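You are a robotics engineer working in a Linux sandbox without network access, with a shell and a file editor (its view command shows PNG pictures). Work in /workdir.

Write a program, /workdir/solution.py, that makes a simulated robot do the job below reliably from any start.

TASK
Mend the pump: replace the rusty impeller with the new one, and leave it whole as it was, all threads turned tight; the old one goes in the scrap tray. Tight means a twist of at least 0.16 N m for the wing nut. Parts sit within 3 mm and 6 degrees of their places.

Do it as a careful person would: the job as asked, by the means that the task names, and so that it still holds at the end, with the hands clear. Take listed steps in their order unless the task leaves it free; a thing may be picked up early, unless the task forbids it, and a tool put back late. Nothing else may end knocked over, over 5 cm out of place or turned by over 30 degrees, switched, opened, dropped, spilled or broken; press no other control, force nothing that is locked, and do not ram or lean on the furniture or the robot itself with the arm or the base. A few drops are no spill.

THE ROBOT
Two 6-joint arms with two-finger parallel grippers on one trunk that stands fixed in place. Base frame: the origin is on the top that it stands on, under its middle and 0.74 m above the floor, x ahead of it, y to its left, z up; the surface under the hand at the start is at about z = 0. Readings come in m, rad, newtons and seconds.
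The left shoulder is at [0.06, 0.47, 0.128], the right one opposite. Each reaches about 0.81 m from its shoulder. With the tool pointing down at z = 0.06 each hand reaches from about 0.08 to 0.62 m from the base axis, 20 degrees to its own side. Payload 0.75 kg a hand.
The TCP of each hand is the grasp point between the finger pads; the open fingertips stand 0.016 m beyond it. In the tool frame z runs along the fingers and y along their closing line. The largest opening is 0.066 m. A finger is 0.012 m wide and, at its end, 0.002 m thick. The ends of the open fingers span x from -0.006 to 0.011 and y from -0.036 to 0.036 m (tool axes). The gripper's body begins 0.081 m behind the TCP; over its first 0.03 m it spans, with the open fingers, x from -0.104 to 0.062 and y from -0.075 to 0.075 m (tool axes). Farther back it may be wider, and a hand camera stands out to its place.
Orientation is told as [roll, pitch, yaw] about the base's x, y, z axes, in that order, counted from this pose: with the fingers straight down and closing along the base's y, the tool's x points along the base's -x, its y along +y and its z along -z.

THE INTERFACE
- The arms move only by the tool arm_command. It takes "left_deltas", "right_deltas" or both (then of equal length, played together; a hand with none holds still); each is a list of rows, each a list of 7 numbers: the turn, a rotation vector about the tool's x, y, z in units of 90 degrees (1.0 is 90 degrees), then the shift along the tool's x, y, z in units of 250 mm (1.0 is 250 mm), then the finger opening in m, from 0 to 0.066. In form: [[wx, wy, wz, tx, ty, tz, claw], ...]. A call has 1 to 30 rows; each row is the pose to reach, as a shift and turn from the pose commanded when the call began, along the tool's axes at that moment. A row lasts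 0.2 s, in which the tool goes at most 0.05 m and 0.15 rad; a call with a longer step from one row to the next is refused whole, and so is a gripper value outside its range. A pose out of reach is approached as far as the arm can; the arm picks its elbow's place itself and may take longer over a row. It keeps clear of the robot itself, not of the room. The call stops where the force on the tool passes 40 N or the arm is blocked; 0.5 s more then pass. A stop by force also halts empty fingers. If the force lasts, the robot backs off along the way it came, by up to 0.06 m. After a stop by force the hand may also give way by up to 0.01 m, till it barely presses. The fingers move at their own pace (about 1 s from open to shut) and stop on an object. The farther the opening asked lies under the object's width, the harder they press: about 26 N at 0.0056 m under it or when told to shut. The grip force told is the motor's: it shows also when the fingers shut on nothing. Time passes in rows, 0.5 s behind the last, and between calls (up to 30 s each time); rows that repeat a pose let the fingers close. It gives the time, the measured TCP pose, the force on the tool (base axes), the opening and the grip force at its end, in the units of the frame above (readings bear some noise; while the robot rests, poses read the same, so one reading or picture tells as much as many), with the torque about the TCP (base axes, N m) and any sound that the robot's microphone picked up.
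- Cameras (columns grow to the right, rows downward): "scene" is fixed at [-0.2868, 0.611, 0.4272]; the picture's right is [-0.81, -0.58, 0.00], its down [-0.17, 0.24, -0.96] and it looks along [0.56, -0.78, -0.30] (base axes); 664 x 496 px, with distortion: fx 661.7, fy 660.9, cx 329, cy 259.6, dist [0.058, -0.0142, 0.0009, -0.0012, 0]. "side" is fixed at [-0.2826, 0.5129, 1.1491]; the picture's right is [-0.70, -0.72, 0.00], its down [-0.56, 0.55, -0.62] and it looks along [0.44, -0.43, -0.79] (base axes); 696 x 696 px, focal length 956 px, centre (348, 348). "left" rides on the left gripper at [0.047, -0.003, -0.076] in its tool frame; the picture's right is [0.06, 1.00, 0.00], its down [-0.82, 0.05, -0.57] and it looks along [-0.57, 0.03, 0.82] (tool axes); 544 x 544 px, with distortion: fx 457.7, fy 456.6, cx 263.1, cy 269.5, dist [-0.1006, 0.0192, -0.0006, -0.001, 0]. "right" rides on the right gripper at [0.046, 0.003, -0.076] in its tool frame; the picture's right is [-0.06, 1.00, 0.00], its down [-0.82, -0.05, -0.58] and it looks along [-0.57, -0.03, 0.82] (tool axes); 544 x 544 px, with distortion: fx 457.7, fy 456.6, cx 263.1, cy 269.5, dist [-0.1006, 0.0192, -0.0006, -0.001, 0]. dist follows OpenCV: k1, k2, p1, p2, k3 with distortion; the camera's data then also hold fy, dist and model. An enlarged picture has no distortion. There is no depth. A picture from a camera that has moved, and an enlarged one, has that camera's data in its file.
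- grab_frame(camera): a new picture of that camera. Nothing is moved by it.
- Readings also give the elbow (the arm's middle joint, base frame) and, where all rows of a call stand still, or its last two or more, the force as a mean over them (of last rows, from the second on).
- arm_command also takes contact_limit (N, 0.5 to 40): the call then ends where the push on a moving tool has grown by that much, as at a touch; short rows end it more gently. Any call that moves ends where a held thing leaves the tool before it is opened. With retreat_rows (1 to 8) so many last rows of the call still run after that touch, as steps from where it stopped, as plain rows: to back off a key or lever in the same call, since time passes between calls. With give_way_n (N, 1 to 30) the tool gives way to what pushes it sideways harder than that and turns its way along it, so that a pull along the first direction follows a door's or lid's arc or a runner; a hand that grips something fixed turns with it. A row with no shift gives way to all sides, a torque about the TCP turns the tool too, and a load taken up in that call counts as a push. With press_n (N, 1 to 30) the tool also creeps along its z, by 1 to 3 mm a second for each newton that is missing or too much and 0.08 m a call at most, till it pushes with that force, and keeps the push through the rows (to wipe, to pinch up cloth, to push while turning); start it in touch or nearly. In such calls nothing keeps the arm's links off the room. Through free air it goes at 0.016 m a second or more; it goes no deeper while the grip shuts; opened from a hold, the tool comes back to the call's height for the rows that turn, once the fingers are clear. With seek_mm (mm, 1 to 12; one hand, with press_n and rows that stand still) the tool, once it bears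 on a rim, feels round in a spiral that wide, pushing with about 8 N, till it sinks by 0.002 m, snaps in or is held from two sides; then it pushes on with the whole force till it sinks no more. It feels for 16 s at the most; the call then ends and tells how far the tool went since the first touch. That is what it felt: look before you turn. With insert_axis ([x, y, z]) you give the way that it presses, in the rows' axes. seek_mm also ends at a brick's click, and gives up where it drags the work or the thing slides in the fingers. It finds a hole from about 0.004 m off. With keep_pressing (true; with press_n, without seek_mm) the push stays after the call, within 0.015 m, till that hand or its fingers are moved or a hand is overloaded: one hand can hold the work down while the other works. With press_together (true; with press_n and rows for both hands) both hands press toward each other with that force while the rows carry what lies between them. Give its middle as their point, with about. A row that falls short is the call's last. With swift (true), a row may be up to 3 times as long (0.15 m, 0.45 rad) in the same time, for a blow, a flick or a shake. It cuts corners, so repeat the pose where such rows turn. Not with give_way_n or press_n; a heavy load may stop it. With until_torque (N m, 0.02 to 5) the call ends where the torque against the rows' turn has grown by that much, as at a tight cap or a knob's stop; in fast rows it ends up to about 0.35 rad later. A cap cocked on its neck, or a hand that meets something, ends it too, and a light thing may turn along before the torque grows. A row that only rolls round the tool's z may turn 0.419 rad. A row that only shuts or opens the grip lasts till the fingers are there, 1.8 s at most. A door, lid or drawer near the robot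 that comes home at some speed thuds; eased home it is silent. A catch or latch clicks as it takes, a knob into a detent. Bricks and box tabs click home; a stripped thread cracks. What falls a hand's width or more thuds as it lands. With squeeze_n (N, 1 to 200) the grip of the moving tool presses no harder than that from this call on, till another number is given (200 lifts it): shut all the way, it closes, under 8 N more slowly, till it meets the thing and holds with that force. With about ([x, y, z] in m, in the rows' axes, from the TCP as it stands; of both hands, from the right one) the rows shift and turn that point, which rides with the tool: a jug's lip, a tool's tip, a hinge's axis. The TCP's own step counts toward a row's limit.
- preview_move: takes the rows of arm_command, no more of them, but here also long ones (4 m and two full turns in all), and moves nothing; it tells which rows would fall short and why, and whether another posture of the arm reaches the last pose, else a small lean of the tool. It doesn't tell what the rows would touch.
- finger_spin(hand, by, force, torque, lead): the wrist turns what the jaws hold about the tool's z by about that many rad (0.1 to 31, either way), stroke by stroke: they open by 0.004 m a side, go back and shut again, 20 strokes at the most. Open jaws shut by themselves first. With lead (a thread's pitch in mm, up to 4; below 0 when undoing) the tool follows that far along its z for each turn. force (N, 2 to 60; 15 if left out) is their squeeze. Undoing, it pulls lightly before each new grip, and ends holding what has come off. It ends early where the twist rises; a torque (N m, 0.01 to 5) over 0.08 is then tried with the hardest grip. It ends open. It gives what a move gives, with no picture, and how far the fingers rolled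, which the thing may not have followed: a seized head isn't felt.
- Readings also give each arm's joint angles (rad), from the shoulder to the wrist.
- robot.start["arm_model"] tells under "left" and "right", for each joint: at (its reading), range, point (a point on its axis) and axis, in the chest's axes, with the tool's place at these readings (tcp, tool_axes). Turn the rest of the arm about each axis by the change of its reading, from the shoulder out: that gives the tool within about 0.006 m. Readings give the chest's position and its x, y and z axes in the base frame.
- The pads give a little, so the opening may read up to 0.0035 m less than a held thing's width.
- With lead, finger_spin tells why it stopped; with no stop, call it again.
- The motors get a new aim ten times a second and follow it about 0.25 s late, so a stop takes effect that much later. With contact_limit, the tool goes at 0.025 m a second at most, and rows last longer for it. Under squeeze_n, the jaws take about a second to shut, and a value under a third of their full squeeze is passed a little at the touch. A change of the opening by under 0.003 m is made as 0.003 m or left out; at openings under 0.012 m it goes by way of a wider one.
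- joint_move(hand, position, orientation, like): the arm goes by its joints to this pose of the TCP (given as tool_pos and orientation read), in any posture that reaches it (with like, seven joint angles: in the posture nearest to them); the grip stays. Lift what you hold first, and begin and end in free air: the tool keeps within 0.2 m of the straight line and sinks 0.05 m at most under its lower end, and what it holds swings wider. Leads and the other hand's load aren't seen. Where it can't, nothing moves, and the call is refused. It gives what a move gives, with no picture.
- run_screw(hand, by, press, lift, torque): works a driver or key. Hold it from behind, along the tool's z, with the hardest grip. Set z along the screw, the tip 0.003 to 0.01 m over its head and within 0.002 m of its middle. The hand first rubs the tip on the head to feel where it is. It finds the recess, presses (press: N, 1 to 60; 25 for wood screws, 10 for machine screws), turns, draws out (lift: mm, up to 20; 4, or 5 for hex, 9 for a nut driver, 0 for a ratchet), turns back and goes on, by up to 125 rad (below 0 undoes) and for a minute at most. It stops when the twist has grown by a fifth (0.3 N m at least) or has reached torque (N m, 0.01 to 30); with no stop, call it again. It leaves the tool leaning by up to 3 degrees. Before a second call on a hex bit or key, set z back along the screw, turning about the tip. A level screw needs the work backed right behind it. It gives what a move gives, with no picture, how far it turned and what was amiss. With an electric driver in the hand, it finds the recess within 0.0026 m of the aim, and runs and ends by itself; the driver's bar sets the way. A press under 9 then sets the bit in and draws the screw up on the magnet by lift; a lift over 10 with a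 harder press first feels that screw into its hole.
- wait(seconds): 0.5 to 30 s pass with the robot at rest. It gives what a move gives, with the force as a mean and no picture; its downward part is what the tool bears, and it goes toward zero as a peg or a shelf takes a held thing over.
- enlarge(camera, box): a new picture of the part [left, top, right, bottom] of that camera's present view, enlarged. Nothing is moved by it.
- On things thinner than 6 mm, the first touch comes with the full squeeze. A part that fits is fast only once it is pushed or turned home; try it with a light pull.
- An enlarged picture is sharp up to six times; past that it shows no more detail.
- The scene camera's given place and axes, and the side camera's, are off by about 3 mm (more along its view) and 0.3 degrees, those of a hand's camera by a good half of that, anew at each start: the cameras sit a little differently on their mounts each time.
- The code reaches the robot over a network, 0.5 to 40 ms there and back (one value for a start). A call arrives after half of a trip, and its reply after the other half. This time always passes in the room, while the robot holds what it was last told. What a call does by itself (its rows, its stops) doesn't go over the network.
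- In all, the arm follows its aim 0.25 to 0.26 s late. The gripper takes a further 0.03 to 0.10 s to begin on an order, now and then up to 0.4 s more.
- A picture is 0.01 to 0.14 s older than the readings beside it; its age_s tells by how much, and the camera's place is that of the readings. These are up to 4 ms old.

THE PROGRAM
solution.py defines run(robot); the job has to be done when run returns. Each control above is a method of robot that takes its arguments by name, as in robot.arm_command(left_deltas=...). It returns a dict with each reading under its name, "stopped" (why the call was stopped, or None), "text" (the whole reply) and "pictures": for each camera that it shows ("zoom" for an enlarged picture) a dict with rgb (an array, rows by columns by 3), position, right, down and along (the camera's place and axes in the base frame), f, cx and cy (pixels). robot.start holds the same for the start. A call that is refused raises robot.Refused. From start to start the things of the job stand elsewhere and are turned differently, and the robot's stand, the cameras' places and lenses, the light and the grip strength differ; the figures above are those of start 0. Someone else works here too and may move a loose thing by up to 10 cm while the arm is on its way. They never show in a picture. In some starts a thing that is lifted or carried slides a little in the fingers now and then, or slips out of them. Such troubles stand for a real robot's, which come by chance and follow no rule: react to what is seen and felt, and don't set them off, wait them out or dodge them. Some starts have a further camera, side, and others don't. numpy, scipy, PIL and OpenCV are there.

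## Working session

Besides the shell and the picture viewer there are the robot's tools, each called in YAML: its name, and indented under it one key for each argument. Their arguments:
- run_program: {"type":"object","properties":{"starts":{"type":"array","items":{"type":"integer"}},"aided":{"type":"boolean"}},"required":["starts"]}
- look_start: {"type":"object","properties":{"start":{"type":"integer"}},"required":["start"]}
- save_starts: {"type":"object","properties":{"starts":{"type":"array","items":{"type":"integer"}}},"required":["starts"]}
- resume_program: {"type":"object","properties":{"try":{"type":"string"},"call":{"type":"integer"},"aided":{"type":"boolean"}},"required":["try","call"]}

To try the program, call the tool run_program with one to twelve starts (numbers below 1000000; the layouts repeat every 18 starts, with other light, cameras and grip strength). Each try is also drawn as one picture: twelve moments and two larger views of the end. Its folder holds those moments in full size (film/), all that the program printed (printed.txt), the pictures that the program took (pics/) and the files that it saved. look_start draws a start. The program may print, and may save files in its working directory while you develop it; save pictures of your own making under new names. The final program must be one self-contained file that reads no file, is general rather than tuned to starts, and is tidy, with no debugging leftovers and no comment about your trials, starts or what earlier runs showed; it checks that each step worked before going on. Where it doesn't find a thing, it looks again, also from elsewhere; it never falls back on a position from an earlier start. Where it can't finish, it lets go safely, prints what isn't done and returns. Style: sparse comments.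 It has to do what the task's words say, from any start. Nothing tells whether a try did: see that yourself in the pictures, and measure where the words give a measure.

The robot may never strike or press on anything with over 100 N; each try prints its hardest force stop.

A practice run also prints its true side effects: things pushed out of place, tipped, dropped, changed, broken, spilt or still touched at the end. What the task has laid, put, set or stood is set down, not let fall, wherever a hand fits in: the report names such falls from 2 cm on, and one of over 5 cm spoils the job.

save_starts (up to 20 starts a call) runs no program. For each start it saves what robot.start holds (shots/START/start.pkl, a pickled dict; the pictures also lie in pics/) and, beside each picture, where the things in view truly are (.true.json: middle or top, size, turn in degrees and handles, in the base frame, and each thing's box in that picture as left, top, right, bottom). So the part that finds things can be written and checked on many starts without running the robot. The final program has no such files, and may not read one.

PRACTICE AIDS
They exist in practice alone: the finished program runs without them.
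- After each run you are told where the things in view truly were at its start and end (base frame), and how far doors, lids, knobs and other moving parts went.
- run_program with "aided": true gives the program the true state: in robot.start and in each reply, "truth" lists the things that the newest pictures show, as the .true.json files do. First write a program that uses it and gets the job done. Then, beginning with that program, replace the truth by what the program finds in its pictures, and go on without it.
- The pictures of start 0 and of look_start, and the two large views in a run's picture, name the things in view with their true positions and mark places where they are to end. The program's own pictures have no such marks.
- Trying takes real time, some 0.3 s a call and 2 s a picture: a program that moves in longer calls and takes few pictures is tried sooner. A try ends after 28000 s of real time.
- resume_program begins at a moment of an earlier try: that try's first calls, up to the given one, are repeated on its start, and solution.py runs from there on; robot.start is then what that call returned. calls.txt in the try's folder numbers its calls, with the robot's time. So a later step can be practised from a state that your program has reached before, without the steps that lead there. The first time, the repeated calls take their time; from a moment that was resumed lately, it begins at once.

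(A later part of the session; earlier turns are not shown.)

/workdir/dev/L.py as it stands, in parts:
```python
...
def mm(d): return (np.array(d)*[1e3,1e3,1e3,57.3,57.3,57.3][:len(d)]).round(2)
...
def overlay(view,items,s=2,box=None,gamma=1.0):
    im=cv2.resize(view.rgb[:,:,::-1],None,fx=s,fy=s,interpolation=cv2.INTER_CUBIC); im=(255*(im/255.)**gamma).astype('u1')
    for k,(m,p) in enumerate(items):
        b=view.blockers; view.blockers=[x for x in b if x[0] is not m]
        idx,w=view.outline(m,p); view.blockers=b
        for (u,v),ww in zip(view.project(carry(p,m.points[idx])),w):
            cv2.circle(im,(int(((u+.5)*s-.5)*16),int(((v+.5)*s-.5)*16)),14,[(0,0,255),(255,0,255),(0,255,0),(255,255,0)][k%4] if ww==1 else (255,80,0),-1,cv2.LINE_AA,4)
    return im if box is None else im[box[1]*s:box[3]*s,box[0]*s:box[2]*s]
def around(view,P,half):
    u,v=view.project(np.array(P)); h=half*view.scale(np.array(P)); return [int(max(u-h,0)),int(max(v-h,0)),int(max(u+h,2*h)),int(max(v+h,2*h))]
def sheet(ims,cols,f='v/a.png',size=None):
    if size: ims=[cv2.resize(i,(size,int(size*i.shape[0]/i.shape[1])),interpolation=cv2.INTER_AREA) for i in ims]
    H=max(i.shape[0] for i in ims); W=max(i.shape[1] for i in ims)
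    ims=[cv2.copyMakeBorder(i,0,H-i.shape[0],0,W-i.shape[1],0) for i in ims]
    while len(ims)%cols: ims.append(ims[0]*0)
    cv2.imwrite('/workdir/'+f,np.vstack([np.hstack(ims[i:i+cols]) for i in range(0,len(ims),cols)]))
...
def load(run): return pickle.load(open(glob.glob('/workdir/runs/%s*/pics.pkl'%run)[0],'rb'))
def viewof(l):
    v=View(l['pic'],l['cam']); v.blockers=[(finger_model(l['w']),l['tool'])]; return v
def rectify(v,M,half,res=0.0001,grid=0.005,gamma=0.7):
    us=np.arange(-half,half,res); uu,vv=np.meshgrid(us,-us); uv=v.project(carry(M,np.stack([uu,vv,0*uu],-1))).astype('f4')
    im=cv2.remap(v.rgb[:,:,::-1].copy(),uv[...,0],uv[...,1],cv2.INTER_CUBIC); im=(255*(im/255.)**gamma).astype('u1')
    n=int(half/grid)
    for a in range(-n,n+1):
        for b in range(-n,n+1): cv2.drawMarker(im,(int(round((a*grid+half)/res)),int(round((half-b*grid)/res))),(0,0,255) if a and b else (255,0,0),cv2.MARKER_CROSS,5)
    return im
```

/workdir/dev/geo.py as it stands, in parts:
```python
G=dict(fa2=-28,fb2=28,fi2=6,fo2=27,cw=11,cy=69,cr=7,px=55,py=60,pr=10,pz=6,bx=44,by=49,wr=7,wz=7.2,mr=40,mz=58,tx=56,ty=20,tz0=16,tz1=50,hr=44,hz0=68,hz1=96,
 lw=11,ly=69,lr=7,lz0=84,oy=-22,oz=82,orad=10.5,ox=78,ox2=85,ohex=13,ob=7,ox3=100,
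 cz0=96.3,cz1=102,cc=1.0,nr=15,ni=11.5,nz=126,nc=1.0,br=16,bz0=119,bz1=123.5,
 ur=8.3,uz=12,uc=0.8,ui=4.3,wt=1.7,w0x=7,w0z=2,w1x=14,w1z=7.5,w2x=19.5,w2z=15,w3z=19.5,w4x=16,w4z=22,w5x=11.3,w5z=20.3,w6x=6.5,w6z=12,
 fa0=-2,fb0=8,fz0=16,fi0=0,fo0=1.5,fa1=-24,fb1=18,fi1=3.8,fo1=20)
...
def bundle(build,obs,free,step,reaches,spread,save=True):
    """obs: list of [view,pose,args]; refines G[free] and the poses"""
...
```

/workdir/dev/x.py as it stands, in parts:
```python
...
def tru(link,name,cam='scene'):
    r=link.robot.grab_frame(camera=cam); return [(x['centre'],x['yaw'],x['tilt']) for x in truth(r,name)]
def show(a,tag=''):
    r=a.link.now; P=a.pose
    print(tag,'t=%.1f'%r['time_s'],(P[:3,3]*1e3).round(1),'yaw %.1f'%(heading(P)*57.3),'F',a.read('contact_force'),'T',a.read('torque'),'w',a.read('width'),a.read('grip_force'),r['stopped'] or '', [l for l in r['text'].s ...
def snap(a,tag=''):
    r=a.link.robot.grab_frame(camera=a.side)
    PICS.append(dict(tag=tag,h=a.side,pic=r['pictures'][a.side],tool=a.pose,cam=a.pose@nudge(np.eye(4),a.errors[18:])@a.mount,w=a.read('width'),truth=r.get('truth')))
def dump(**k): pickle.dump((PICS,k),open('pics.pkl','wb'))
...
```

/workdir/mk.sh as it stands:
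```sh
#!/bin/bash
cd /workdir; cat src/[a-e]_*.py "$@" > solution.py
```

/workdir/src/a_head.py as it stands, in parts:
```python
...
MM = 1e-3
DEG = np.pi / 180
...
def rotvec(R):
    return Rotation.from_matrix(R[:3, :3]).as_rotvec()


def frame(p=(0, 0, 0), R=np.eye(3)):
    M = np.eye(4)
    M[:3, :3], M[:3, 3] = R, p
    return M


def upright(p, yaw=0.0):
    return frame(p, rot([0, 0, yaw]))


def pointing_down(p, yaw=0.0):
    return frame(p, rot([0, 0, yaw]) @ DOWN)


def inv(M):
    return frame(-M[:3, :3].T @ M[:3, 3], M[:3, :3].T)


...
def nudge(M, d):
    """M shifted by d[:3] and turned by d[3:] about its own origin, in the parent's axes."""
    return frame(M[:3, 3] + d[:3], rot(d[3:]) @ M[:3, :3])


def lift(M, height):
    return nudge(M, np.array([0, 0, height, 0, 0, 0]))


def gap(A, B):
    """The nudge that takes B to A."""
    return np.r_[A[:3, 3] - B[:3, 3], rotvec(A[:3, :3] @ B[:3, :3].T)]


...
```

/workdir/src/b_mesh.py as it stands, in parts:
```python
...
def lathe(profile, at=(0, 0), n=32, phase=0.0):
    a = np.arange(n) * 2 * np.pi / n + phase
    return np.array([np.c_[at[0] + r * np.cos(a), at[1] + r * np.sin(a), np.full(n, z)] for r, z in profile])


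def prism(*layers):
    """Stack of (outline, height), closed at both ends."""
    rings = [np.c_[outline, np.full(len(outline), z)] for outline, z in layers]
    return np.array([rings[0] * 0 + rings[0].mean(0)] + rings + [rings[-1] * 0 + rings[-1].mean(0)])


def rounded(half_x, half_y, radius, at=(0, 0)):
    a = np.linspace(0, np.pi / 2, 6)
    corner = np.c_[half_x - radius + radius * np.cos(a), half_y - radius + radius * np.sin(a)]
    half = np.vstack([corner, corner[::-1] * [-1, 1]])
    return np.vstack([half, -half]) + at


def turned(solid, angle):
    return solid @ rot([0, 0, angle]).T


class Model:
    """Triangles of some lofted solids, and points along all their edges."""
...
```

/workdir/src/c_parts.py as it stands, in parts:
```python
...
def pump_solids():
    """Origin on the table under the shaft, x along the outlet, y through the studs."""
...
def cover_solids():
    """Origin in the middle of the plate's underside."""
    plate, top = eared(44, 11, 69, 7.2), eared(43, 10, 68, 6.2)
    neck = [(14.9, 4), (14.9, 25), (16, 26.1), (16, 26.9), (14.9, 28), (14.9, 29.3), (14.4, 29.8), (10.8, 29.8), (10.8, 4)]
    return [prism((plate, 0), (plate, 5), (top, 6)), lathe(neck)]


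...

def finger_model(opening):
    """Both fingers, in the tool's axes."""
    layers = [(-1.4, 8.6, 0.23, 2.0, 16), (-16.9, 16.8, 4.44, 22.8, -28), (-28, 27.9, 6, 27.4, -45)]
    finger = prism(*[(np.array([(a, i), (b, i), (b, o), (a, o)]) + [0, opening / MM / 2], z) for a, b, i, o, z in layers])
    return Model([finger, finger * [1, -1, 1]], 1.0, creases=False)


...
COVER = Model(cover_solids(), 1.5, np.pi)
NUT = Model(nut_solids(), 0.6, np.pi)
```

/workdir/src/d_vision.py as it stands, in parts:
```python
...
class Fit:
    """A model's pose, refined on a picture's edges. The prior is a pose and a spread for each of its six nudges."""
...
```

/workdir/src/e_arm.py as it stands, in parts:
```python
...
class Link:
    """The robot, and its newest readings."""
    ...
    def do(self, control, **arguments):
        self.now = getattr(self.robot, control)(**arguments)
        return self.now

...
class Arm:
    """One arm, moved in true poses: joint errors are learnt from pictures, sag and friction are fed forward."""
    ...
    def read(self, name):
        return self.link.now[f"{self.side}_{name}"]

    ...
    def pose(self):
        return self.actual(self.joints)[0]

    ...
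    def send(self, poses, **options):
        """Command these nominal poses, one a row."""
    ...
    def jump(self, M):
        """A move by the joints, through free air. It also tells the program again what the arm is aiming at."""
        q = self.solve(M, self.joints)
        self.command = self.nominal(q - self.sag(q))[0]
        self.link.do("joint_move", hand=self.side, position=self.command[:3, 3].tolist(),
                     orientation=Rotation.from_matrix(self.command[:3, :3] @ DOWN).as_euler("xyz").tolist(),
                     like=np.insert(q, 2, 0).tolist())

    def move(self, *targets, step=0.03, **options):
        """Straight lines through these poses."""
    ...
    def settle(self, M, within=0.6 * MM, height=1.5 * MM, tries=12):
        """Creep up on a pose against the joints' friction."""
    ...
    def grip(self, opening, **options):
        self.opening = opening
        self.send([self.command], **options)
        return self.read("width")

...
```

View /workdir/v/a.png

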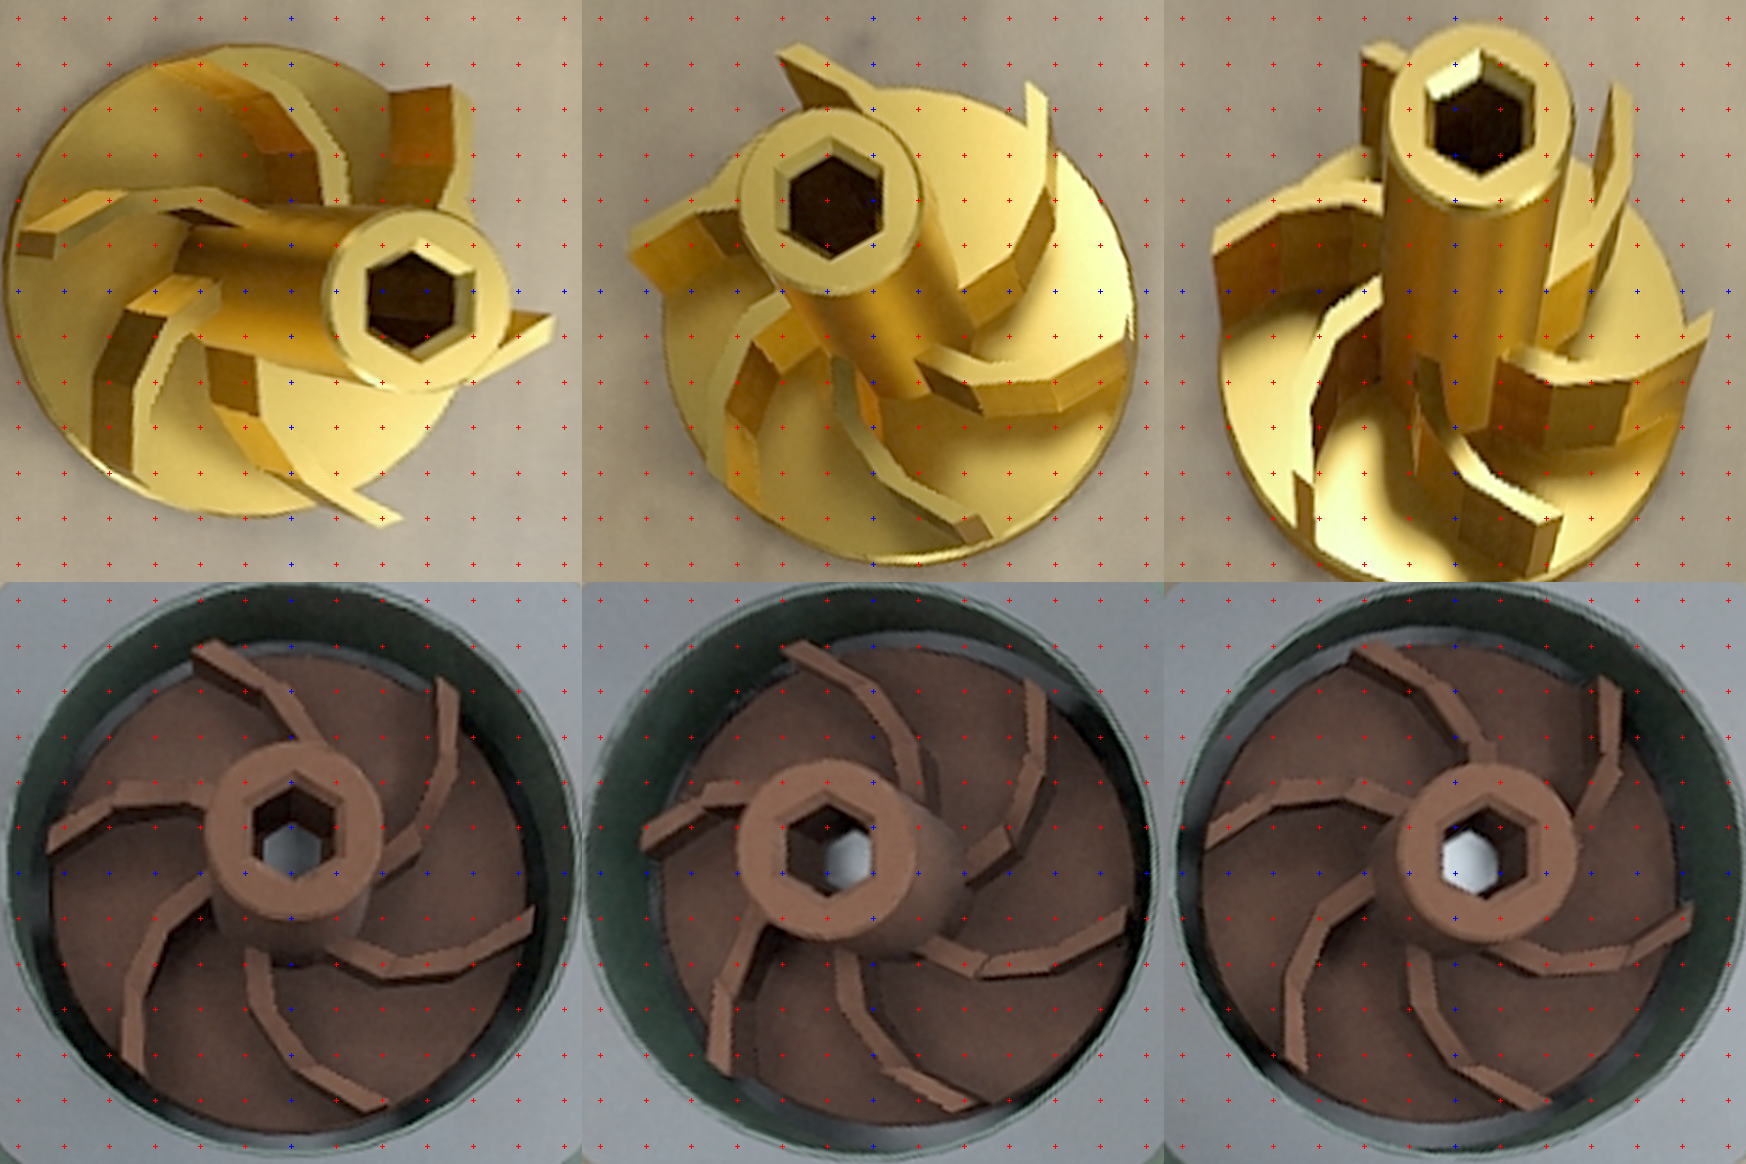

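```bash
cd /workdir; cat > dev/t6.py <<'EOF'
exec(open('/workdir/dev/L.py').read())
L,k=load('014')
G.update(dict(dr=28,dz=3,dc=0.5,vz=12,v0=8.5,v1=14.7,v2=21.8,v3=27.2,a0=-3.6,b0=-1.3,a1=-3.7,b1=-1.3,a2=0.5,b2=3.3,a3=8.3,b3=11.3,ir=9,iz=28,ic=0.6,hx=5.0,hx2=5.9,hd=0.9))
def imp(g):
    g=type('g',(),g)
    P=lambda r,x:(x,-np.sqrt(r*r-x*x))
    o=np.array([P(g.v0,g.a0),P(g.v1,g.a1),P(g.v2,g.a2),P(g.v3,g.a3),P(g.v3,g.b3),P(g.v2,g.b2),P(g.v1,g.b1),P(g.v0,g.b0)])
    V=np.array([[(*o[i],g.dz-.3),(*o[i],g.vz),(*o[7-i],g.vz),(*o[7-i],g.dz-.3)] for i in range(4)]); V=np.concatenate([V,V[-1:]*0+V[-1].mean(0)])
    return [lathe([(0,0),(g.dr,0),(g.dr,g.dz),(0,g.dz)],n=32),lathe([(g.ir,g.dz-.5),(g.ir,g.iz-g.ic),(g.ir-g.ic,g.iz)],n=24),
       lathe([(8,g.iz),(g.hx2,g.iz),(g.hx,g.iz-g.hd),(g.hx,5)],n=6,phase=np.pi/2)]+[turned(V,k*np.pi/3) for k in range(6)]
P=upright([0.186,-0.137,0],3*DEG)
obs=[]
M=Model(imp(G),1.0,np.pi/3)
for l in L:
    if l['tag']=='new':
        v=viewof(l); f=Fit(v,M,P,P,[.003,.003,.002,.01,.01,.05]); print(f.score,mm(gap(f.pose,P))); obs.append([v,f.pose,(),P])
free='dr dz vz v1 v2 v3 a0 b0 a1 b1 a2 b2 a3 b3 ir iz ic hx hx2 hd'.split()
bundle(imp,obs,free,0.5,[4,3,3,2,2,1.5,1.5],[.002,.002,.0002,.002,.002,.05])
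for o in obs: print(mm(gap(o[1],P)))
M=Model(imp(G),0.8,np.pi/3)
sheet([overlay(o[0],[(M,o[1])],4,around(o[0],[0.186,-0.137,0.012],0.036),0.8) for o in obs],3,size=560)
EOF
python3 dev/t6.py
```

```text
0.3489411732871526 [ 1.12  0.7  -0.96 -0.15  0.   -0.87]
0.39891924762375536 [ 0.98  0.56  0.23  0.32  0.22 -0.62]
0.3435503474287164 [ 0.68  0.15 -0.32 -0.17 -0.18 -0.5 ]
0.3950557614556759 [ 0.67  0.92  0.06 -0.29  0.26 -0.77]
0.3758885886992729 [-0.09  1.39 -1.13 -0.2   0.17 -1.06]
0.4399569085055786 [ 0.94  0.91  0.23 -0.11  0.43 -0.73]
score 0.479 dr=27.76 dz=3.21 vz=12.13 v1=15.07 v2=21.57 v3=27.68 a0=-5.29 b0=-2.60 a1=-4.60 b1=-1.54 a2=0.27 b2=3.41 a3=8.30 b3=11.12 ir=8.94 iz=28.36 ic=0.61 hx=4.79 hx2=5.92 hd=1.63
[ 0.97  0.59 -0.16  0.04 -0.04  0.19]
[1.04 0.51 0.11 0.18 0.04 0.09]
[ 0.7   0.15  0.17 -0.12 -0.1   0.39]
[ 0.68  0.75  0.11 -0.03  0.09  0.08]
[ 0.25  0.9  -0.2  -0.08  0.09  0.03]
[1.02 0.99 0.03 0.04 0.18 0.07]
```

View /workdir/v/a.png

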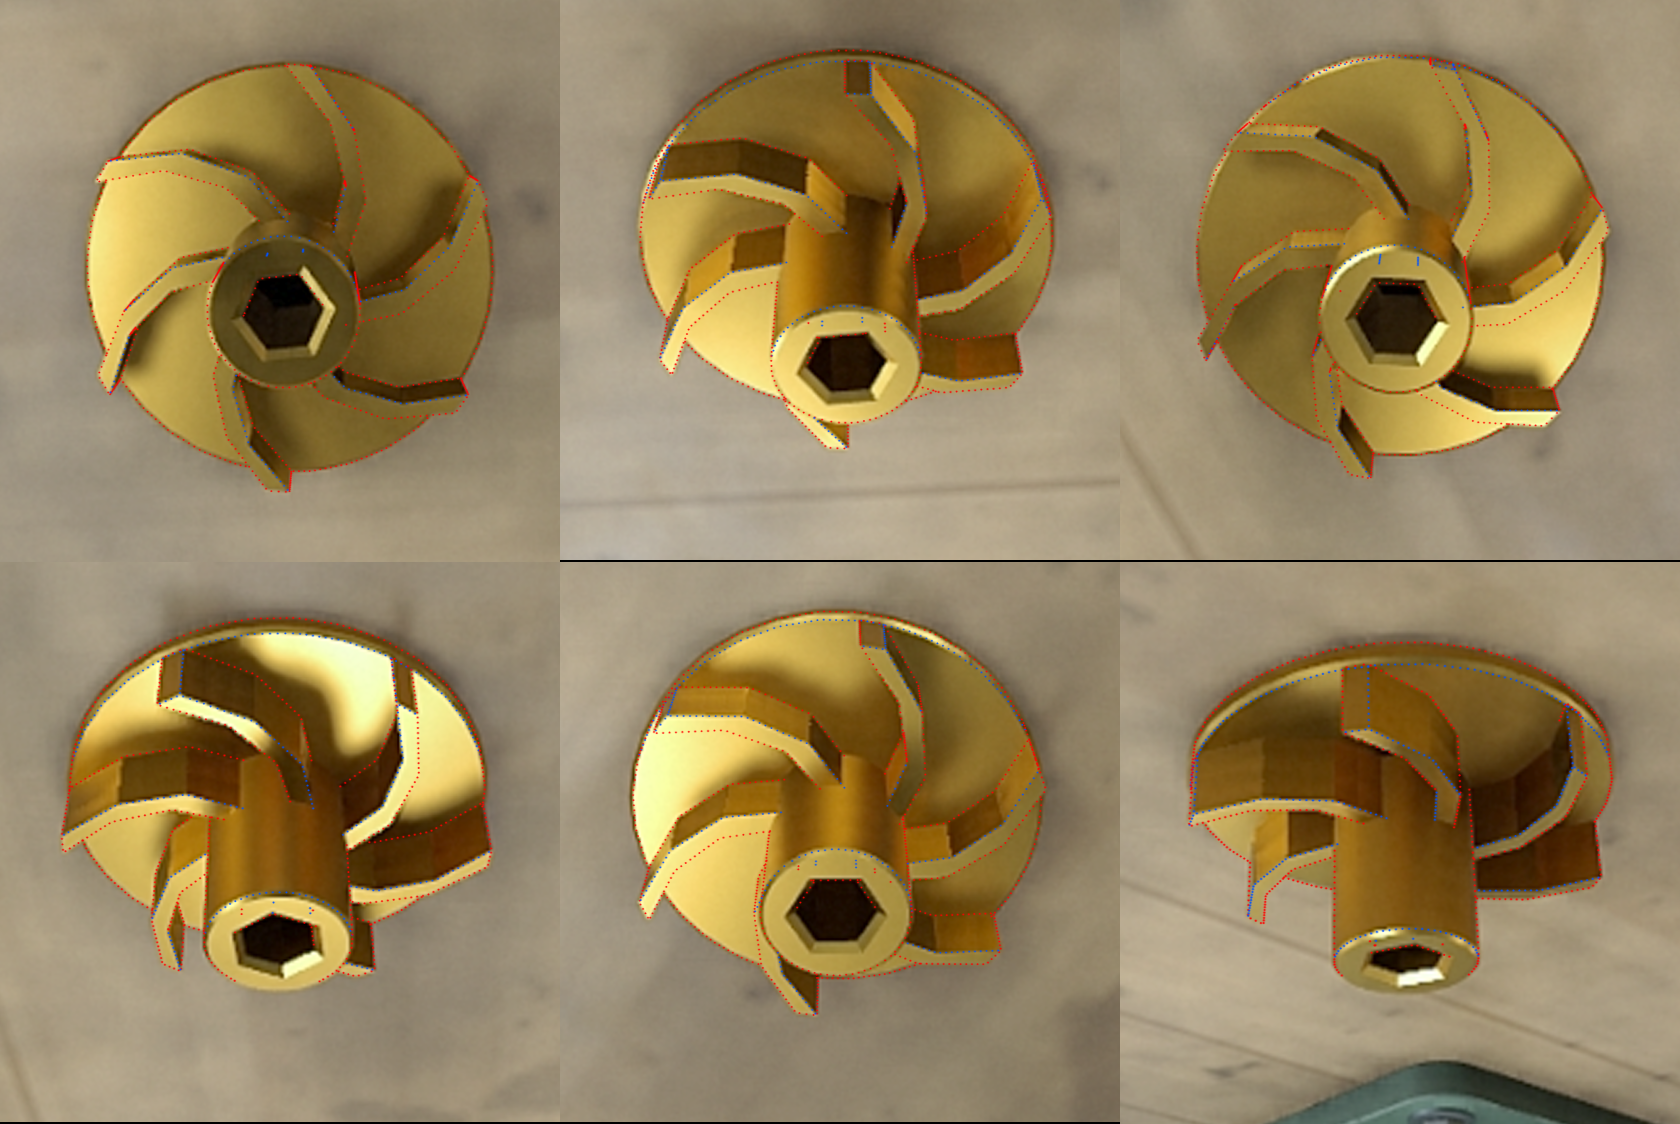

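```bash
cd /workdir; awk '$2>368 && $2<384' runs/014_start0/calls.txt
cat > dev/state.py <<'EOF'
import sys,pickle,glob,base64,zlib,numpy as np
run=sys.argv[1]
L,k=pickle.load(open(glob.glob('/workdir/runs/%s*/pics.pkl'%run)[0],'rb'))
arms=[{a:b for a,b in d.items() if a not in('link',)} for d in k['arms']]
s=base64.b64encode(zlib.compress(pickle.dumps(arms))).decode()
open('/workdir/dev/st_%s.py'%run,'w').write('''import base64,zlib
def restore(robot):
    link=Link(robot); out=[]
    link.do('wait',seconds=0.5)
    for d in pickle.loads(zlib.decompress(base64.b64decode("%s"))):
        a=Arm.__new__(Arm); a.__dict__.update(d); a.link=link; a.opening=a.read('width') if a.read('grip_force')<5 else 0.0; out.append(a)
    return link,out[0],out[1]
'''%s)
EOF
python3 dev/state.py 014
cat > dev/e3.py <<'EOF'
def run(robot):
    link,L,a=restore(robot); c=[0.31,-0.003]
    G=pointing_down([c[0],c[1],0.109],0); a.jump(lift(G,0.06)); a.grip(0.035); a.settle(lift(G,0.03),1*MM); a.move(lift(G,0.001),step=0.01); a.settle(lift(G,0.0005),height=0.0008); print('imp width',a.grip(0)); show(a); snap(a,'imp gripped')
    C=a.command
    for k in range(1,24):
        a.send([lift(C,0.0015*k)]*2); show(a,'lift %d'%k)
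        if k%3==0: print(tru(link,'rusty impeller','right'))
        if a.read('width')<0.005 or a.pose[2,3]>0.13: break
    snap(a,'after')
    dump()
EOF
./mk.sh dev/x.py dev/st_014.py dev/e3.py
```

```text
278 370.5 s arm_command
279 370.5 s grab_frame
280 375.0 s arm_command
281 376.1 s arm_command
282 376.8 s arm_command
283 378.0 s arm_command
284 379.1 s arm_command
285 379.1 s grab_frame
286 380.3 s arm_command
287 380.3 s grab_frame
288 382.0 s arm_command
289 382.1 s grab_frame
290 383.1 s arm_command
291 383.1 s grab_frame
```

resume_program:
  try: "014_start0"
  call: 279
  aided: true

```text
start 0: the program ran to its end; ended at 406 s after 47 calls; force stops 0; side effects: none; picture: runs/015_start0/film.png
truly, at the start (base frame, m): new impeller middle [0.186, -0.137, 0.014], turned 3.0 degrees; pump cover middle [0.31, -0.003, 0.109], turned -90.0 degrees; wing nut middle [0.31, 0.055, 0.113], turned -90.0 degrees; wing nut middle [0.31, -0.061, 0.113], turned -90.0 degrees; rusty impeller middle [0.31, -0.003, 0.094], turned -90.0 degrees; scrap top [0.271, 0.153, 0.004], turned 179.0 degrees; scrap tray middle [0.271, 0.153, 0.014], turned 179.0 degrees; pump leaflet middle [0.614, -0.097, 0.133], turned -93.0 degrees
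truly, at the end (base frame, m): new impeller middle [0.186, -0.137, 0.014], turned 3.0 degrees; pump cover middle [0.24, -0.269, 0.017], turned -90.0 degrees; wing nut middle [0.103, 0.261, 0.011], turned 78.0 degrees; wing nut middle [0.101, -0.26, 0.011], turned 94.0 degrees; rusty impeller middle [0.31, -0.003, 0.094], turned -90.0 degrees; scrap top [0.271, 0.153, 0.004], turned 179.0 degrees; scrap tray middle [0.271, 0.153, 0.014], turned 179.0 degrees; pump leaflet middle [0.614, -0.097, 0.133], turned -93.0 degrees
7 25.6  
lift 1 t=387.6 [310.1  -2.9 109.9] yaw 0.1 F [-2.5, -4.5, -1.5] T [0.11, -0.04, 0.08] w 0.017 26.5  
lift 2 t=388.5 [310.1  -2.9 110. ] yaw 0.2 F [-4.6, -6.0, -3.9] T [0.15, -0.07, 0.1] w 0.017 26.4  
lift 3 t=389.4 [310.1  -2.8 110. ] yaw 0.2 F [-3.8, -6.7, -6.2] T [0.14, -0.08, 0.05] w 0.017 26.1  
[([0.31, -0.003, 0.094], -90.0, 0)]
lift 4 t=390.4 [310.1  -2.8 110. ] yaw 0.2 F [-5.2, -6.8, -8.0] T [0.15, -0.08, 0.07] w 0.017 25.8  
lift 5 t=391.3 [310.2  -2.8 110. ] yaw 0.2 F [-5.7, -5.8, -7.3] T [0.19, -0.08, 0.02] w 0.017 25.7  
lift 6 t=392.2 [310.2  -2.8 110. ] yaw 0.2 F [-4.6, -7.3, -8.3] T [0.2, -0.11, 0.07] w 0.017 26.2  
[([0.31, -0.003, 0.094], -90.0, 0)]
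lift 7 t=393.2 [310.2  -2.7 110.1] yaw 0.1 F [-4.1, -6.9, -10.3] T [0.2, -0.09, 0.03] w 0.017 25.9  
lift 8 t=394.1 [310.2  -2.7 110.1] yaw 0.1 F [-3.5, -5.8, -13.5] T [0.19, -0.1, 0.03] w 0.017 26.4  
lift 9 t=395.0 [310.2  -2.7 110.1] yaw 0.1 F [-4.1, -6.5, -13.1] T [0.2, -0.13, 0.0] w 0.017 26.2  
[([0.31, -0.003, 0.094], -90.0, 0)]
lift 10 t=396.0 [310.2  -2.7 110.1] yaw 0.1 F [-4.0, -6.1, -14.8] T [0.24, -0.16, 0.02] w 0.017 26.5  
lift 11 t=396.9 [310.2  -2.6 110.1] yaw 0.1 F [-4.3, -5.6, -15.7] T [0.25, -0.13, 0.05] w 0.017 25.3  
lift 12 t=397.8 [310.2  -2.7 110.4] yaw 0.1 F [-3.2, -6.3, -17.6] T [0.18, -0.11, 0.02] w 0.017 26.1  
[([0.31, -0.003, 0.094], -90.0, 0)]
lift 13 t=398.8 [310.2  -2.7 110.5] yaw 0.2 F [-4.1, -6.2, -16.5] T [0.25, -0.12, 0.03] w 0.017 26.2  
lift 14 t=399.7 [310.1  -2.8 112.3] yaw 0.2 F [-3.3, -7.0, -19.3] T [0.24, -0.13, 0.05] w 0.017 26.1  
lift 15 t=400.6 [309.8  -2.5 113. ] yaw 0.2 F [-3.1, -4.2, -19.6] T [0.23, -0.11, 0.03] w 0.017 25.6  
[([0.31, -0.003, 0.094], -90.0, 0)]
lift 16 t=401.6 [309.9  -2.6 113.6] yaw 0.1 F [-2.4, -4.8, -19.4] T [0.19, -0.12, 0.03] w 0.017 26.0  
lift 17 t=402.5 [309.5  -2.7 115.2] yaw 0.1 F [-4.1, -5.7, -20.5] T [0.22, -0.12, 0.03] w 0.017 25.2  
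lift 18 t=403.4 [309.6  -2.8 115.9] yaw 0.1 F [-3.7, -4.8, -18.2] T [0.28, -0.09, 0.01] w 0.017 26.2  
[([0.31, -0.003, 0.094], -90.0, 0)]
lift 19 t=404.4 [309.5  -2.7 118. ] yaw 0.2 F [-3.2, -4.8, -19.2] T [0.21, -0.09, 0.03] w 0.017 25.5  
lift 20 t=405.3 [309.4  -2.7 118.4] yaw 0.2 F [-3.8, -5.2, -19.6] T [0.15, -0.07, 0.02] w 0.017 25.6  
lift 21 t=406.3 [310.1  -1.6 130.1] yaw 0.2 F [-0.2, 0.4, -1.7] T [0.07, 0.0, 0.07] w 0.0 20.5 stopped in row 2 (right hand): the held thing left the tool; the commanded pose is now the measured one 
[([0.31, -0.003, 0.094], -90.0, 2)]
```

```bash
cd /workdir; cat runs/015*/printed.txt
```

```text
imp width 0.017
 t=386.6 [310.1  -2.9 109.9] yaw 0.1 F [-3.5, -5.5, 0.4] T [0.06, -0.08, 0.03] w 0.017 25.6  
lift 1 t=387.6 [310.1  -2.9 109.9] yaw 0.1 F [-2.5, -4.5, -1.5] T [0.11, -0.04, 0.08] w 0.017 26.5  
lift 2 t=388.5 [310.1  -2.9 110. ] yaw 0.2 F [-4.6, -6.0, -3.9] T [0.15, -0.07, 0.1] w 0.017 26.4  
lift 3 t=389.4 [310.1  -2.8 110. ] yaw 0.2 F [-3.8, -6.7, -6.2] T [0.14, -0.08, 0.05] w 0.017 26.1  
[([0.31, -0.003, 0.094], -90.0, 0)]
lift 4 t=390.4 [310.1  -2.8 110. ] yaw 0.2 F [-5.2, -6.8, -8.0] T [0.15, -0.08, 0.07] w 0.017 25.8  
lift 5 t=391.3 [310.2  -2.8 110. ] yaw 0.2 F [-5.7, -5.8, -7.3] T [0.19, -0.08, 0.02] w 0.017 25.7  
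lift 6 t=392.2 [310.2  -2.8 110. ] yaw 0.2 F [-4.6, -7.3, -8.3] T [0.2, -0.11, 0.07] w 0.017 26.2  
[([0.31, -0.003, 0.094], -90.0, 0)]
lift 7 t=393.2 [310.2  -2.7 110.1] yaw 0.1 F [-4.1, -6.9, -10.3] T [0.2, -0.09, 0.03] w 0.017 25.9  
lift 8 t=394.1 [310.2  -2.7 110.1] yaw 0.1 F [-3.5, -5.8, -13.5] T [0.19, -0.1, 0.03] w 0.017 26.4  
lift 9 t=395.0 [310.2  -2.7 110.1] yaw 0.1 F [-4.1, -6.5, -13.1] T [0.2, -0.13, 0.0] w 0.017 26.2  
[([0.31, -0.003, 0.094], -90.0, 0)]
lift 10 t=396.0 [310.2  -2.7 110.1] yaw 0.1 F [-4.0, -6.1, -14.8] T [0.24, -0.16, 0.02] w 0.017 26.5  
lift 11 t=396.9 [310.2  -2.6 110.1] yaw 0.1 F [-4.3, -5.6, -15.7] T [0.25, -0.13, 0.05] w 0.017 25.3  
lift 12 t=397.8 [310.2  -2.7 110.4] yaw 0.1 F [-3.2, -6.3, -17.6] T [0.18, -0.11, 0.02] w 0.017 26.1  
[([0.31, -0.003, 0.094], -90.0, 0)]
lift 13 t=398.8 [310.2  -2.7 110.5] yaw 0.2 F [-4.1, -6.2, -16.5] T [0.25, -0.12, 0.03] w 0.017 26.2  
lift 14 t=399.7 [310.1  -2.8 112.3] yaw 0.2 F [-3.3, -7.0, -19.3] T [0.24, -0.13, 0.05] w 0.017 26.1  
lift 15 t=400.6 [309.8  -2.5 113. ] yaw 0.2 F [-3.1, -4.2, -19.6] T [0.23, -0.11, 0.03] w 0.017 25.6  
[([0.31, -0.003, 0.094], -90.0, 0)]
lift 16 t=401.6 [309.9  -2.6 113.6] yaw 0.1 F [-2.4, -4.8, -19.4] T [0.19, -0.12, 0.03] w 0.017 26.0  
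lift 17 t=402.5 [309.5  -2.7 115.2] yaw 0.1 F [-4.1, -5.7, -20.5] T [0.22, -0.12, 0.03] w 0.017 25.2  
lift 18 t=403.4 [309.6  -2.8 115.9] yaw 0.1 F [-3.7, -4.8, -18.2] T [0.28, -0.09, 0.01] w 0.017 26.2  
[([0.31, -0.003, 0.094], -90.0, 0)]
lift 19 t=404.4 [309.5  -2.7 118. ] yaw 0.2 F [-3.2, -4.8, -19.2] T [0.21, -0.09, 0.03] w 0.017 25.5  
lift 20 t=405.3 [309.4  -2.7 118.4] yaw 0.2 F [-3.8, -5.2, -19.6] T [0.15, -0.07, 0.02] w 0.017 25.6  
lift 21 t=406.3 [310.1  -1.6 130.1] yaw 0.2 F [-0.2, 0.4, -1.7] T [0.07, 0.0, 0.07] w 0.0 20.5 stopped in row 2 (right hand): the held thing left the tool; the commanded pose is now the measured one 
[([0.31, -0.003, 0.094], -90.0, 2)]
```

```bash
cd /workdir; cat > dev/e3.py <<'EOF'
def run(robot):
    link,L,a=restore(robot); c=[0.31,-0.003]
    G=pointing_down([c[0],c[1],0.109],0); a.jump(lift(G,0.06)); a.grip(0.035); a.settle(lift(G,0.03),1*MM); a.move(lift(G,0.001),step=0.01); a.settle(lift(G,0.0005),height=0.0008); print('imp width',a.grip(0)); show(a); snap(a,'imp gripped')
    C=lift(a.command,0.012); a.send([C]*2); show(a)
    def t(tag,d):
        a.send([nudge(C,np.array(d,float))]*2); show(a,tag); print('     ',mm(rotvec(a.pose@inv(G)).tolist()+[0,0,0])[:3]*0.0573,tru(link,'rusty impeller','right'))
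        return a.read('width')<0.005 or a.pose[2,3]>0.118
    for tag,d in [('rz',[0,0,0,0,0,.05]),('rz',[0,0,0,0,0,.1]),('rz',[0,0,0,0,0,-.1]),('rz',[0,0,0,0,0,.2]),('rz',[0,0,0,0,0,-.2]),('0',[0]*6),
                  ('rx',[0,0,0,.05,0,0]),('rx',[0,0,0,-.05,0,0]),('rx',[0,0,0,.1,0,0]),('rx',[0,0,0,-.1,0,0]),('0',[0]*6),
                  ('x',[.012,0,0,0,0,0]),('x',[-.012,0,0,0,0,0]),('y',[0,.012,0,0,0,0]),('y',[0,-.012,0,0,0,0]),('0',[0]*6)]:
        if t(tag,d): break
    snap(a,'after')
    dump()
EOF
./mk.sh dev/x.py dev/st_014.py dev/e3.py
```

```text
(no output)
```

resume_program:
  try: "014_start0"
  call: 279
  aided: true

```text
start 0: the program ran to its end; ended at 400 s after 46 calls; force stops 0; side effects: cp worn is still touched; picture: runs/016_start0/film.png
truly, at the start (base frame, m): new impeller middle [0.186, -0.137, 0.014], turned 3.0 degrees; pump cover middle [0.31, -0.003, 0.109], turned -90.0 degrees; wing nut middle [0.31, 0.055, 0.113], turned -90.0 degrees; wing nut middle [0.31, -0.061, 0.113], turned -90.0 degrees; rusty impeller middle [0.31, -0.003, 0.094], turned -90.0 degrees; scrap top [0.271, 0.153, 0.004], turned 179.0 degrees; scrap tray middle [0.271, 0.153, 0.014], turned 179.0 degrees; pump leaflet middle [0.614, -0.097, 0.133], turned -93.0 degrees
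truly, at the end (base frame, m): new impeller middle [0.186, -0.137, 0.014], turned 3.0 degrees; pump cover middle [0.24, -0.269, 0.017], turned -90.0 degrees; wing nut middle [0.103, 0.261, 0.011], turned 78.0 degrees; wing nut middle [0.101, -0.26, 0.011], turned 94.0 degrees; rusty impeller middle [0.31, -0.003, 0.095], turned -87.0 degrees; scrap top [0.271, 0.153, 0.004], turned 179.0 degrees; scrap tray middle [0.271, 0.153, 0.014], turned 179.0 degrees; pump leaflet middle [0.614, -0.097, 0.133], turned -93.0 degrees
 [0.09, -0.07, -0.14] w 0.017 26.0  
      [-0.43  0.42  2.06] [([0.31, -0.003, 0.094], -89.0, 0)]
rz t=384.6 [310.5  -2.8 109.8] yaw 5.1 F [0.2, 2.2, -11.1] T [0.17, -0.13, -0.19] w 0.017 25.9  
      [-0.39  0.45  5.1 ] [([0.31, -0.003, 0.094], -86.0, 0)]
rz t=385.7 [309.7  -3.1 110.6] yaw -5.2 F [-3.0, -3.6, -14.9] T [0.28, -0.02, 0.15] w 0.017 25.8  
      [-0.69  0.58 -5.21] [([0.31, -0.003, 0.094], -90.0, 0)]
rz t=387.1 [309.6  -3.1 110.8] yaw 10.6 F [4.9, 10.2, -1.0] T [-0.02, 0.04, -0.17] w 0.017 25.8  
      [-0.52  0.59 10.61] [([0.31, -0.003, 0.094], -83.0, 0)]
rz t=388.4 [308.5  -2.2 111.4] yaw -11.0 F [-2.5, -2.2, -14.3] T [0.27, -0.05, 0.21] w 0.017 25.8  
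      [ -0.76   0.39 -11.  ] [([0.31, -0.003, 0.094], -97.0, 0)]
0 t=389.6 [308.5  -2.6 111.5] yaw -0.4 F [-0.8, 1.2, -10.2] T [0.15, -0.16, -0.18] w 0.017 26.3  
      [-0.86  0.52 -0.39] [([0.31, -0.003, 0.094], -86.0, 0)]
rx t=390.5 [308.2  -3.5 111.6] yaw -0.4 F [3.3, 10.2, -0.8] T [-0.26, 0.04, -0.1] w 0.017 25.8  
      [ 1.37  0.23 -0.39] [([0.31, -0.003, 0.094], -86.0, 1)]
rx t=391.5 [308.3  -2.4 111.8] yaw 0.3 F [-3.8, -5.3, -14.0] T [0.48, -0.04, 0.08] w 0.0174 26.2  
      [-2.87  0.47  0.34] [([0.31, -0.003, 0.094], -86.0, 1)]
rx t=392.6 [308.5  -3.7 113. ] yaw -0.6 F [3.6, 9.2, -0.3] T [-0.49, 0.06, -0.13] w 0.0174 25.6  
      [ 4.48  0.33 -0.63] [([0.31, -0.003, 0.094], -87.0, 1)]
rx t=393.8 [308.6  -1.7 114. ] yaw 0.6 F [-3.2, -4.5, -12.7] T [0.46, -0.03, 0.05] w 0.0174 25.8  
      [-5.34  0.63  0.53] [([0.31, -0.003, 0.095], -87.0, 1)]
0 t=394.7 [308.4  -2.9 114.6] yaw 0.0 F [4.4, 10.6, 1.3] T [-0.15, -0.01, 0.05] w 0.017 25.7  
      [-0.76  0.22  0.01] [([0.31, -0.003, 0.095], -87.0, 0)]
x t=395.7 [308.8  -2.6 114.7] yaw 0.7 F [-8.3, -9.9, -9.1] T [0.01, -0.02, -0.13] w 0.017 25.9  
      [-0.99  0.9   0.67] [([0.31, -0.003, 0.095], -86.0, 0)]
x t=396.6 [308.3  -3.3 114.5] yaw -0.6 F [10.7, 16.7, -2.1] T [-0.06, 0.07, 0.05] w 0.017 25.6  
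      [ 0.12 -0.23 -0.65] [([0.31, -0.003, 0.095], -87.0, 1)]
y t=397.6 [308.9  -2.  114.6] yaw -0.6 F [-12.1, -22.6, -7.3] T [0.2, -0.04, -0.16] w 0.017 26.2  
      [-2.7   1.3  -0.64] [([0.31, -0.003, 0.095], -87.0, 1)]
y t=398.6 [308.5  -3.5 114.7] yaw 0.1 F [10.1, 24.2, -1.8] T [-0.11, -0.03, -0.12] w 0.017 26.4  
      [ 0.92 -0.42  0.14] [([0.31, -0.003, 0.095], -87.0, 1)]
0 t=399.5 [308.7  -3.2 114.9] yaw 0.2 F [-3.5, -5.0, -11.4] T [0.26, -0.08, 0.11] w 0.017 25.7  
      [-0.24  0.23  0.17] [([0.31, -0.003, 0.095], -87.0, 1)]
```

```bash
cd /workdir; ls runs | tail -2; cat runs/016*/printed.txt
```

```text
015_start0
016_start0
imp width 0.017
 t=381.7 [310.6  -2.9 109. ] yaw -0.1 F [2.5, 5.7, 1.4] T [-0.15, 0.01, 0.05] w 0.017 25.5  
 t=382.7 [310.6  -3.  109.3] yaw -0.2 F [-1.4, -0.8, -16.6] T [0.26, -0.21, 0.03] w 0.017 26.3  
rz t=383.6 [310.5  -3.  109.7] yaw 2.1 F [0.8, 4.3, -9.4] T [0.09, -0.07, -0.14] w 0.017 26.0  
      [-0.43  0.42  2.06] [([0.31, -0.003, 0.094], -89.0, 0)]
rz t=384.6 [310.5  -2.8 109.8] yaw 5.1 F [0.2, 2.2, -11.1] T [0.17, -0.13, -0.19] w 0.017 25.9  
      [-0.39  0.45  5.1 ] [([0.31, -0.003, 0.094], -86.0, 0)]
rz t=385.7 [309.7  -3.1 110.6] yaw -5.2 F [-3.0, -3.6, -14.9] T [0.28, -0.02, 0.15] w 0.017 25.8  
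      [-0.69  0.58 -5.21] [([0.31, -0.003, 0.094], -90.0, 0)]
rz t=387.1 [309.6  -3.1 110.8] yaw 10.6 F [4.9, 10.2, -1.0] T [-0.02, 0.04, -0.17] w 0.017 25.8  
      [-0.52  0.59 10.61] [([0.31, -0.003, 0.094], -83.0, 0)]
rz t=388.4 [308.5  -2.2 111.4] yaw -11.0 F [-2.5, -2.2, -14.3] T [0.27, -0.05, 0.21] w 0.017 25.8  
      [ -0.76   0.39 -11.  ] [([0.31, -0.003, 0.094], -97.0, 0)]
0 t=389.6 [308.5  -2.6 111.5] yaw -0.4 F [-0.8, 1.2, -10.2] T [0.15, -0.16, -0.18] w 0.017 26.3  
      [-0.86  0.52 -0.39] [([0.31, -0.003, 0.094], -86.0, 0)]
rx t=390.5 [308.2  -3.5 111.6] yaw -0.4 F [3.3, 10.2, -0.8] T [-0.26, 0.04, -0.1] w 0.017 25.8  
      [ 1.37  0.23 -0.39] [([0.31, -0.003, 0.094], -86.0, 1)]
rx t=391.5 [308.3  -2.4 111.8] yaw 0.3 F [-3.8, -5.3, -14.0] T [0.48, -0.04, 0.08] w 0.0174 26.2  
      [-2.87  0.47  0.34] [([0.31, -0.003, 0.094], -86.0, 1)]
rx t=392.6 [308.5  -3.7 113. ] yaw -0.6 F [3.6, 9.2, -0.3] T [-0.49, 0.06, -0.13] w 0.0174 25.6  
      [ 4.48  0.33 -0.63] [([0.31, -0.003, 0.094], -87.0, 1)]
rx t=393.8 [308.6  -1.7 114. ] yaw 0.6 F [-3.2, -4.5, -12.7] T [0.46, -0.03, 0.05] w 0.0174 25.8  
      [-5.34  0.63  0.53] [([0.31, -0.003, 0.095], -87.0, 1)]
0 t=394.7 [308.4  -2.9 114.6] yaw 0.0 F [4.4, 10.6, 1.3] T [-0.15, -0.01, 0.05] w 0.017 25.7  
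      [-0.76  0.22  0.01] [([0.31, -0.003, 0.095], -87.0, 0)]
x t=395.7 [308.8  -2.6 114.7] yaw 0.7 F [-8.3, -9.9, -9.1] T [0.01, -0.02, -0.13] w 0.017 25.9  
      [-0.99  0.9   0.67] [([0.31, -0.003, 0.095], -86.0, 0)]
x t=396.6 [308.3  -3.3 114.5] yaw -0.6 F [10.7, 16.7, -2.1] T [-0.06, 0.07, 0.05] w 0.017 25.6  
      [ 0.12 -0.23 -0.65] [([0.31, -0.003, 0.095], -87.0, 1)]
y t=397.6 [308.9  -2.  114.6] yaw -0.6 F [-12.1, -22.6, -7.3] T [0.2, -0.04, -0.16] w 0.017 26.2  
      [-2.7   1.3  -0.64] [([0.31, -0.003, 0.095], -87.0, 1)]
y t=398.6 [308.5  -3.5 114.7] yaw 0.1 F [10.1, 24.2, -1.8] T [-0.11, -0.03, -0.12] w 0.017 26.4  
      [ 0.92 -0.42  0.14] [([0.31, -0.003, 0.095], -87.0, 1)]
0 t=399.5 [308.7  -3.2 114.9] yaw 0.2 F [-3.5, -5.0, -11.4] T [0.26, -0.08, 0.11] w 0.017 25.7  
      [-0.24  0.23  0.17] [([0.31, -0.003, 0.095], -87.0, 1)]
```

```bash
cd /workdir; python3 - <<'EOF'
s=open('src/c_parts.py').read()
s=s.replace('''def finger_model(opening):''','''def impeller_solids():
    """Origin in the middle of the underside; a corner of the hexagonal bore lies on x."""
    sides = [(8.5, -38.5, -17.8), (15.1, -17.8, -5.9), (21.6, 0.7, 9.1), (27.7, 17.4, 23.7)]
    vane = np.array([[(r * np.cos(a * DEG), r * np.sin(a * DEG), z) for a, z in ((a0, 2.7), (a0, 12), (a1, 12), (a1, 2.7))]
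                     for r, a0, a1 in sides])
    vane = np.concatenate([vane, vane[-1:] * 0 + vane[-1].mean(0)])
    hexagon = np.cos(30 * DEG) / np.cos((np.arange(24) % 4 * 15 - 30) * DEG)
    bore = lathe([(6.1, 28), (5.2, 27.1), (5.2, 5)], n=24) * np.c_[hexagon, hexagon, np.ones(24)]
    hub = np.concatenate([lathe([(9, 2.5), (9, 27.4), (8.4, 28)], n=24), bore])
    return [lathe([(0, 0), (27.8, 0), (27.8, 3), (0, 3)]), hub] + [turned(vane, k * 60 * DEG) for k in range(6)]


def finger_model(opening):''')
s=s.replace('''NUT = Model''','''IMPELLER = Model(impeller_solids(), 1.0, 60 * DEG)
NUT = Model''')
open('src/c_parts.py','w').write(s)
EOF
cat > dev/t7.py <<'EOF'
exec(open('/workdir/dev/L.py').read())
L,k=load('014')
G.update(dict(ri=31.3,rz=96,lz1=95.5,sr=3.9,sz=114,sc=0.8,fl=79.5,lw2=11,ly2=69,lr2=10.5,ho=5.0,ho2=5.8))
def opened(g):
    S=pump_solids(); g=type('g',(),g); out=[]
    S[3]=lathe([(0,70),(g.hr,70),(g.hr,g.rz),(g.ri,g.rz),(g.ri,g.fl),(0,g.fl)],n=48)
    S=[s for i,s in enumerate(S) if i not in (7,10)]
    for s in (1,-1):
        o=rounded(g.lw2,14,g.lr2,(0,s*(g.ly2-14))); S.append(prism((o,83),(o,g.lz1)))
        S.append(lathe([(g.sr,95),(g.sr,g.sz-g.sc),(g.sr-g.sc,g.sz),(0,g.sz)],(0,s*58),16))
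    return S
P=upright([0.31,-0.003,0]); obs=[]
for l in L:
    if l['tag'] in('open','empty'):
        v=viewof(l); v.blockers.append((IMPELLER,lift(P,0.08))); obs.append([v,P,(),P])
bundle(opened,obs,'hr ri rz lz1 sr sz sc lw2 ly2 lr2'.split(),1.0,[5,4,3,3,2,2,1.5,1.5],[.001,.001,.0002,.002,.002,.005],save=False)
for o in obs[:6]:
    f=Fit(o[0],IMPELLER,lift(o[1],.08),lift(o[1],.08),[.002,.002,.002,.01,.01,.1]) if not o[0].blockers.pop() is None else 0
    print(mm(gap(o[1],P)),f.score,mm(gap(f.pose,lift(o[1],.08))))
M=Model(opened(G),1.5)
ims=[overlay(o[0],[(M,o[1]),(IMPELLER,lift(o[1],.08))],3,around(o[0],[0.31,-0.003,0.095],0.075),0.7) for o in obs[1:4]]
def cov(g):
    S=cover_solids(); g=type('g',(),g)
    return S+[lathe([(8,6.01),(g.ho2,6.01),(g.ho,6-(g.ho2-g.ho)),(g.ho,0),(8,0)],(0,s*58),20) for s in (1,-1)]
C=upright([0.24,-0.269,0.004]); ob=[]
for l in L:
    if l['tag']=='cover down':
        v=viewof(l); f=Fit(v,COVER,C,C,[.003,.003,.002,.01,.01,.05]); print(f.score,mm(gap(f.pose,C))); ob.append((v,f.pose))
ims+=[rectify(v,p@frame([0,s*0.058,0.006]),0.014,0.00005,0.002,1.0) for (v,p),s in zip([ob[0],ob[1],ob[2]],(1,-1,1))]
sheet(ims,3,size=560)
EOF
python3 dev/t7.py
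```

```text
score 0.493 hr=43.81 ri=30.76 rz=93.62 lz1=93.60 sr=4.00 sz=112.93 sc=1.04 lw2=11.02 ly2=69.05 lr2=10.67
[-0.09  0.06  0.5   0.03  0.19 -0.07] 0.40338927198725855 [ 0.65 -0.08 -3.05  0.03 -0.21  0.06]
[-0.19 -0.35  0.44 -0.05 -0.01 -0.04] 0.30997338183411527 [ 0.68  0.08 -1.36  0.12  0.19  0.2 ]
[-0.01 -0.16  0.52 -0.04 -0.03 -0.01] 0.3432197614385052 [-0.27 -0.5  -0.37 -0.13 -0.05  0.8 ]
[ 0.42  0.03  0.73  0.19 -0.09 -0.14] 0.25969069816285606 [-0.12 -0.57  0.02 -0.11  0.08  0.29]
[-0.07  0.08  0.47  0.07  0.11 -0.16] 0.38618580382966633 [ 0.23 -0.35 -2.77 -0.17  0.05  0.31]
[ 0.39  0.22  0.38  0.17  0.01 -0.04] 0.2958374813039894 [-0.38  0.28 -1.44 -0.25 -0.16  0.23]
0.4229672750153263 [ 0.33 -0.11  0.86 -0.05 -0.03 -0.32]
0.46301216999573586 [ 0.39  0.14  1.41  0.25 -0.02 -0.12]
0.44655218753017084 [-0.33  0.5   0.92 -0.2  -0.13  0.02]
0.42837382680301406 [-0.76  0.3   1.99  0.18  0.08 -0.61]
```

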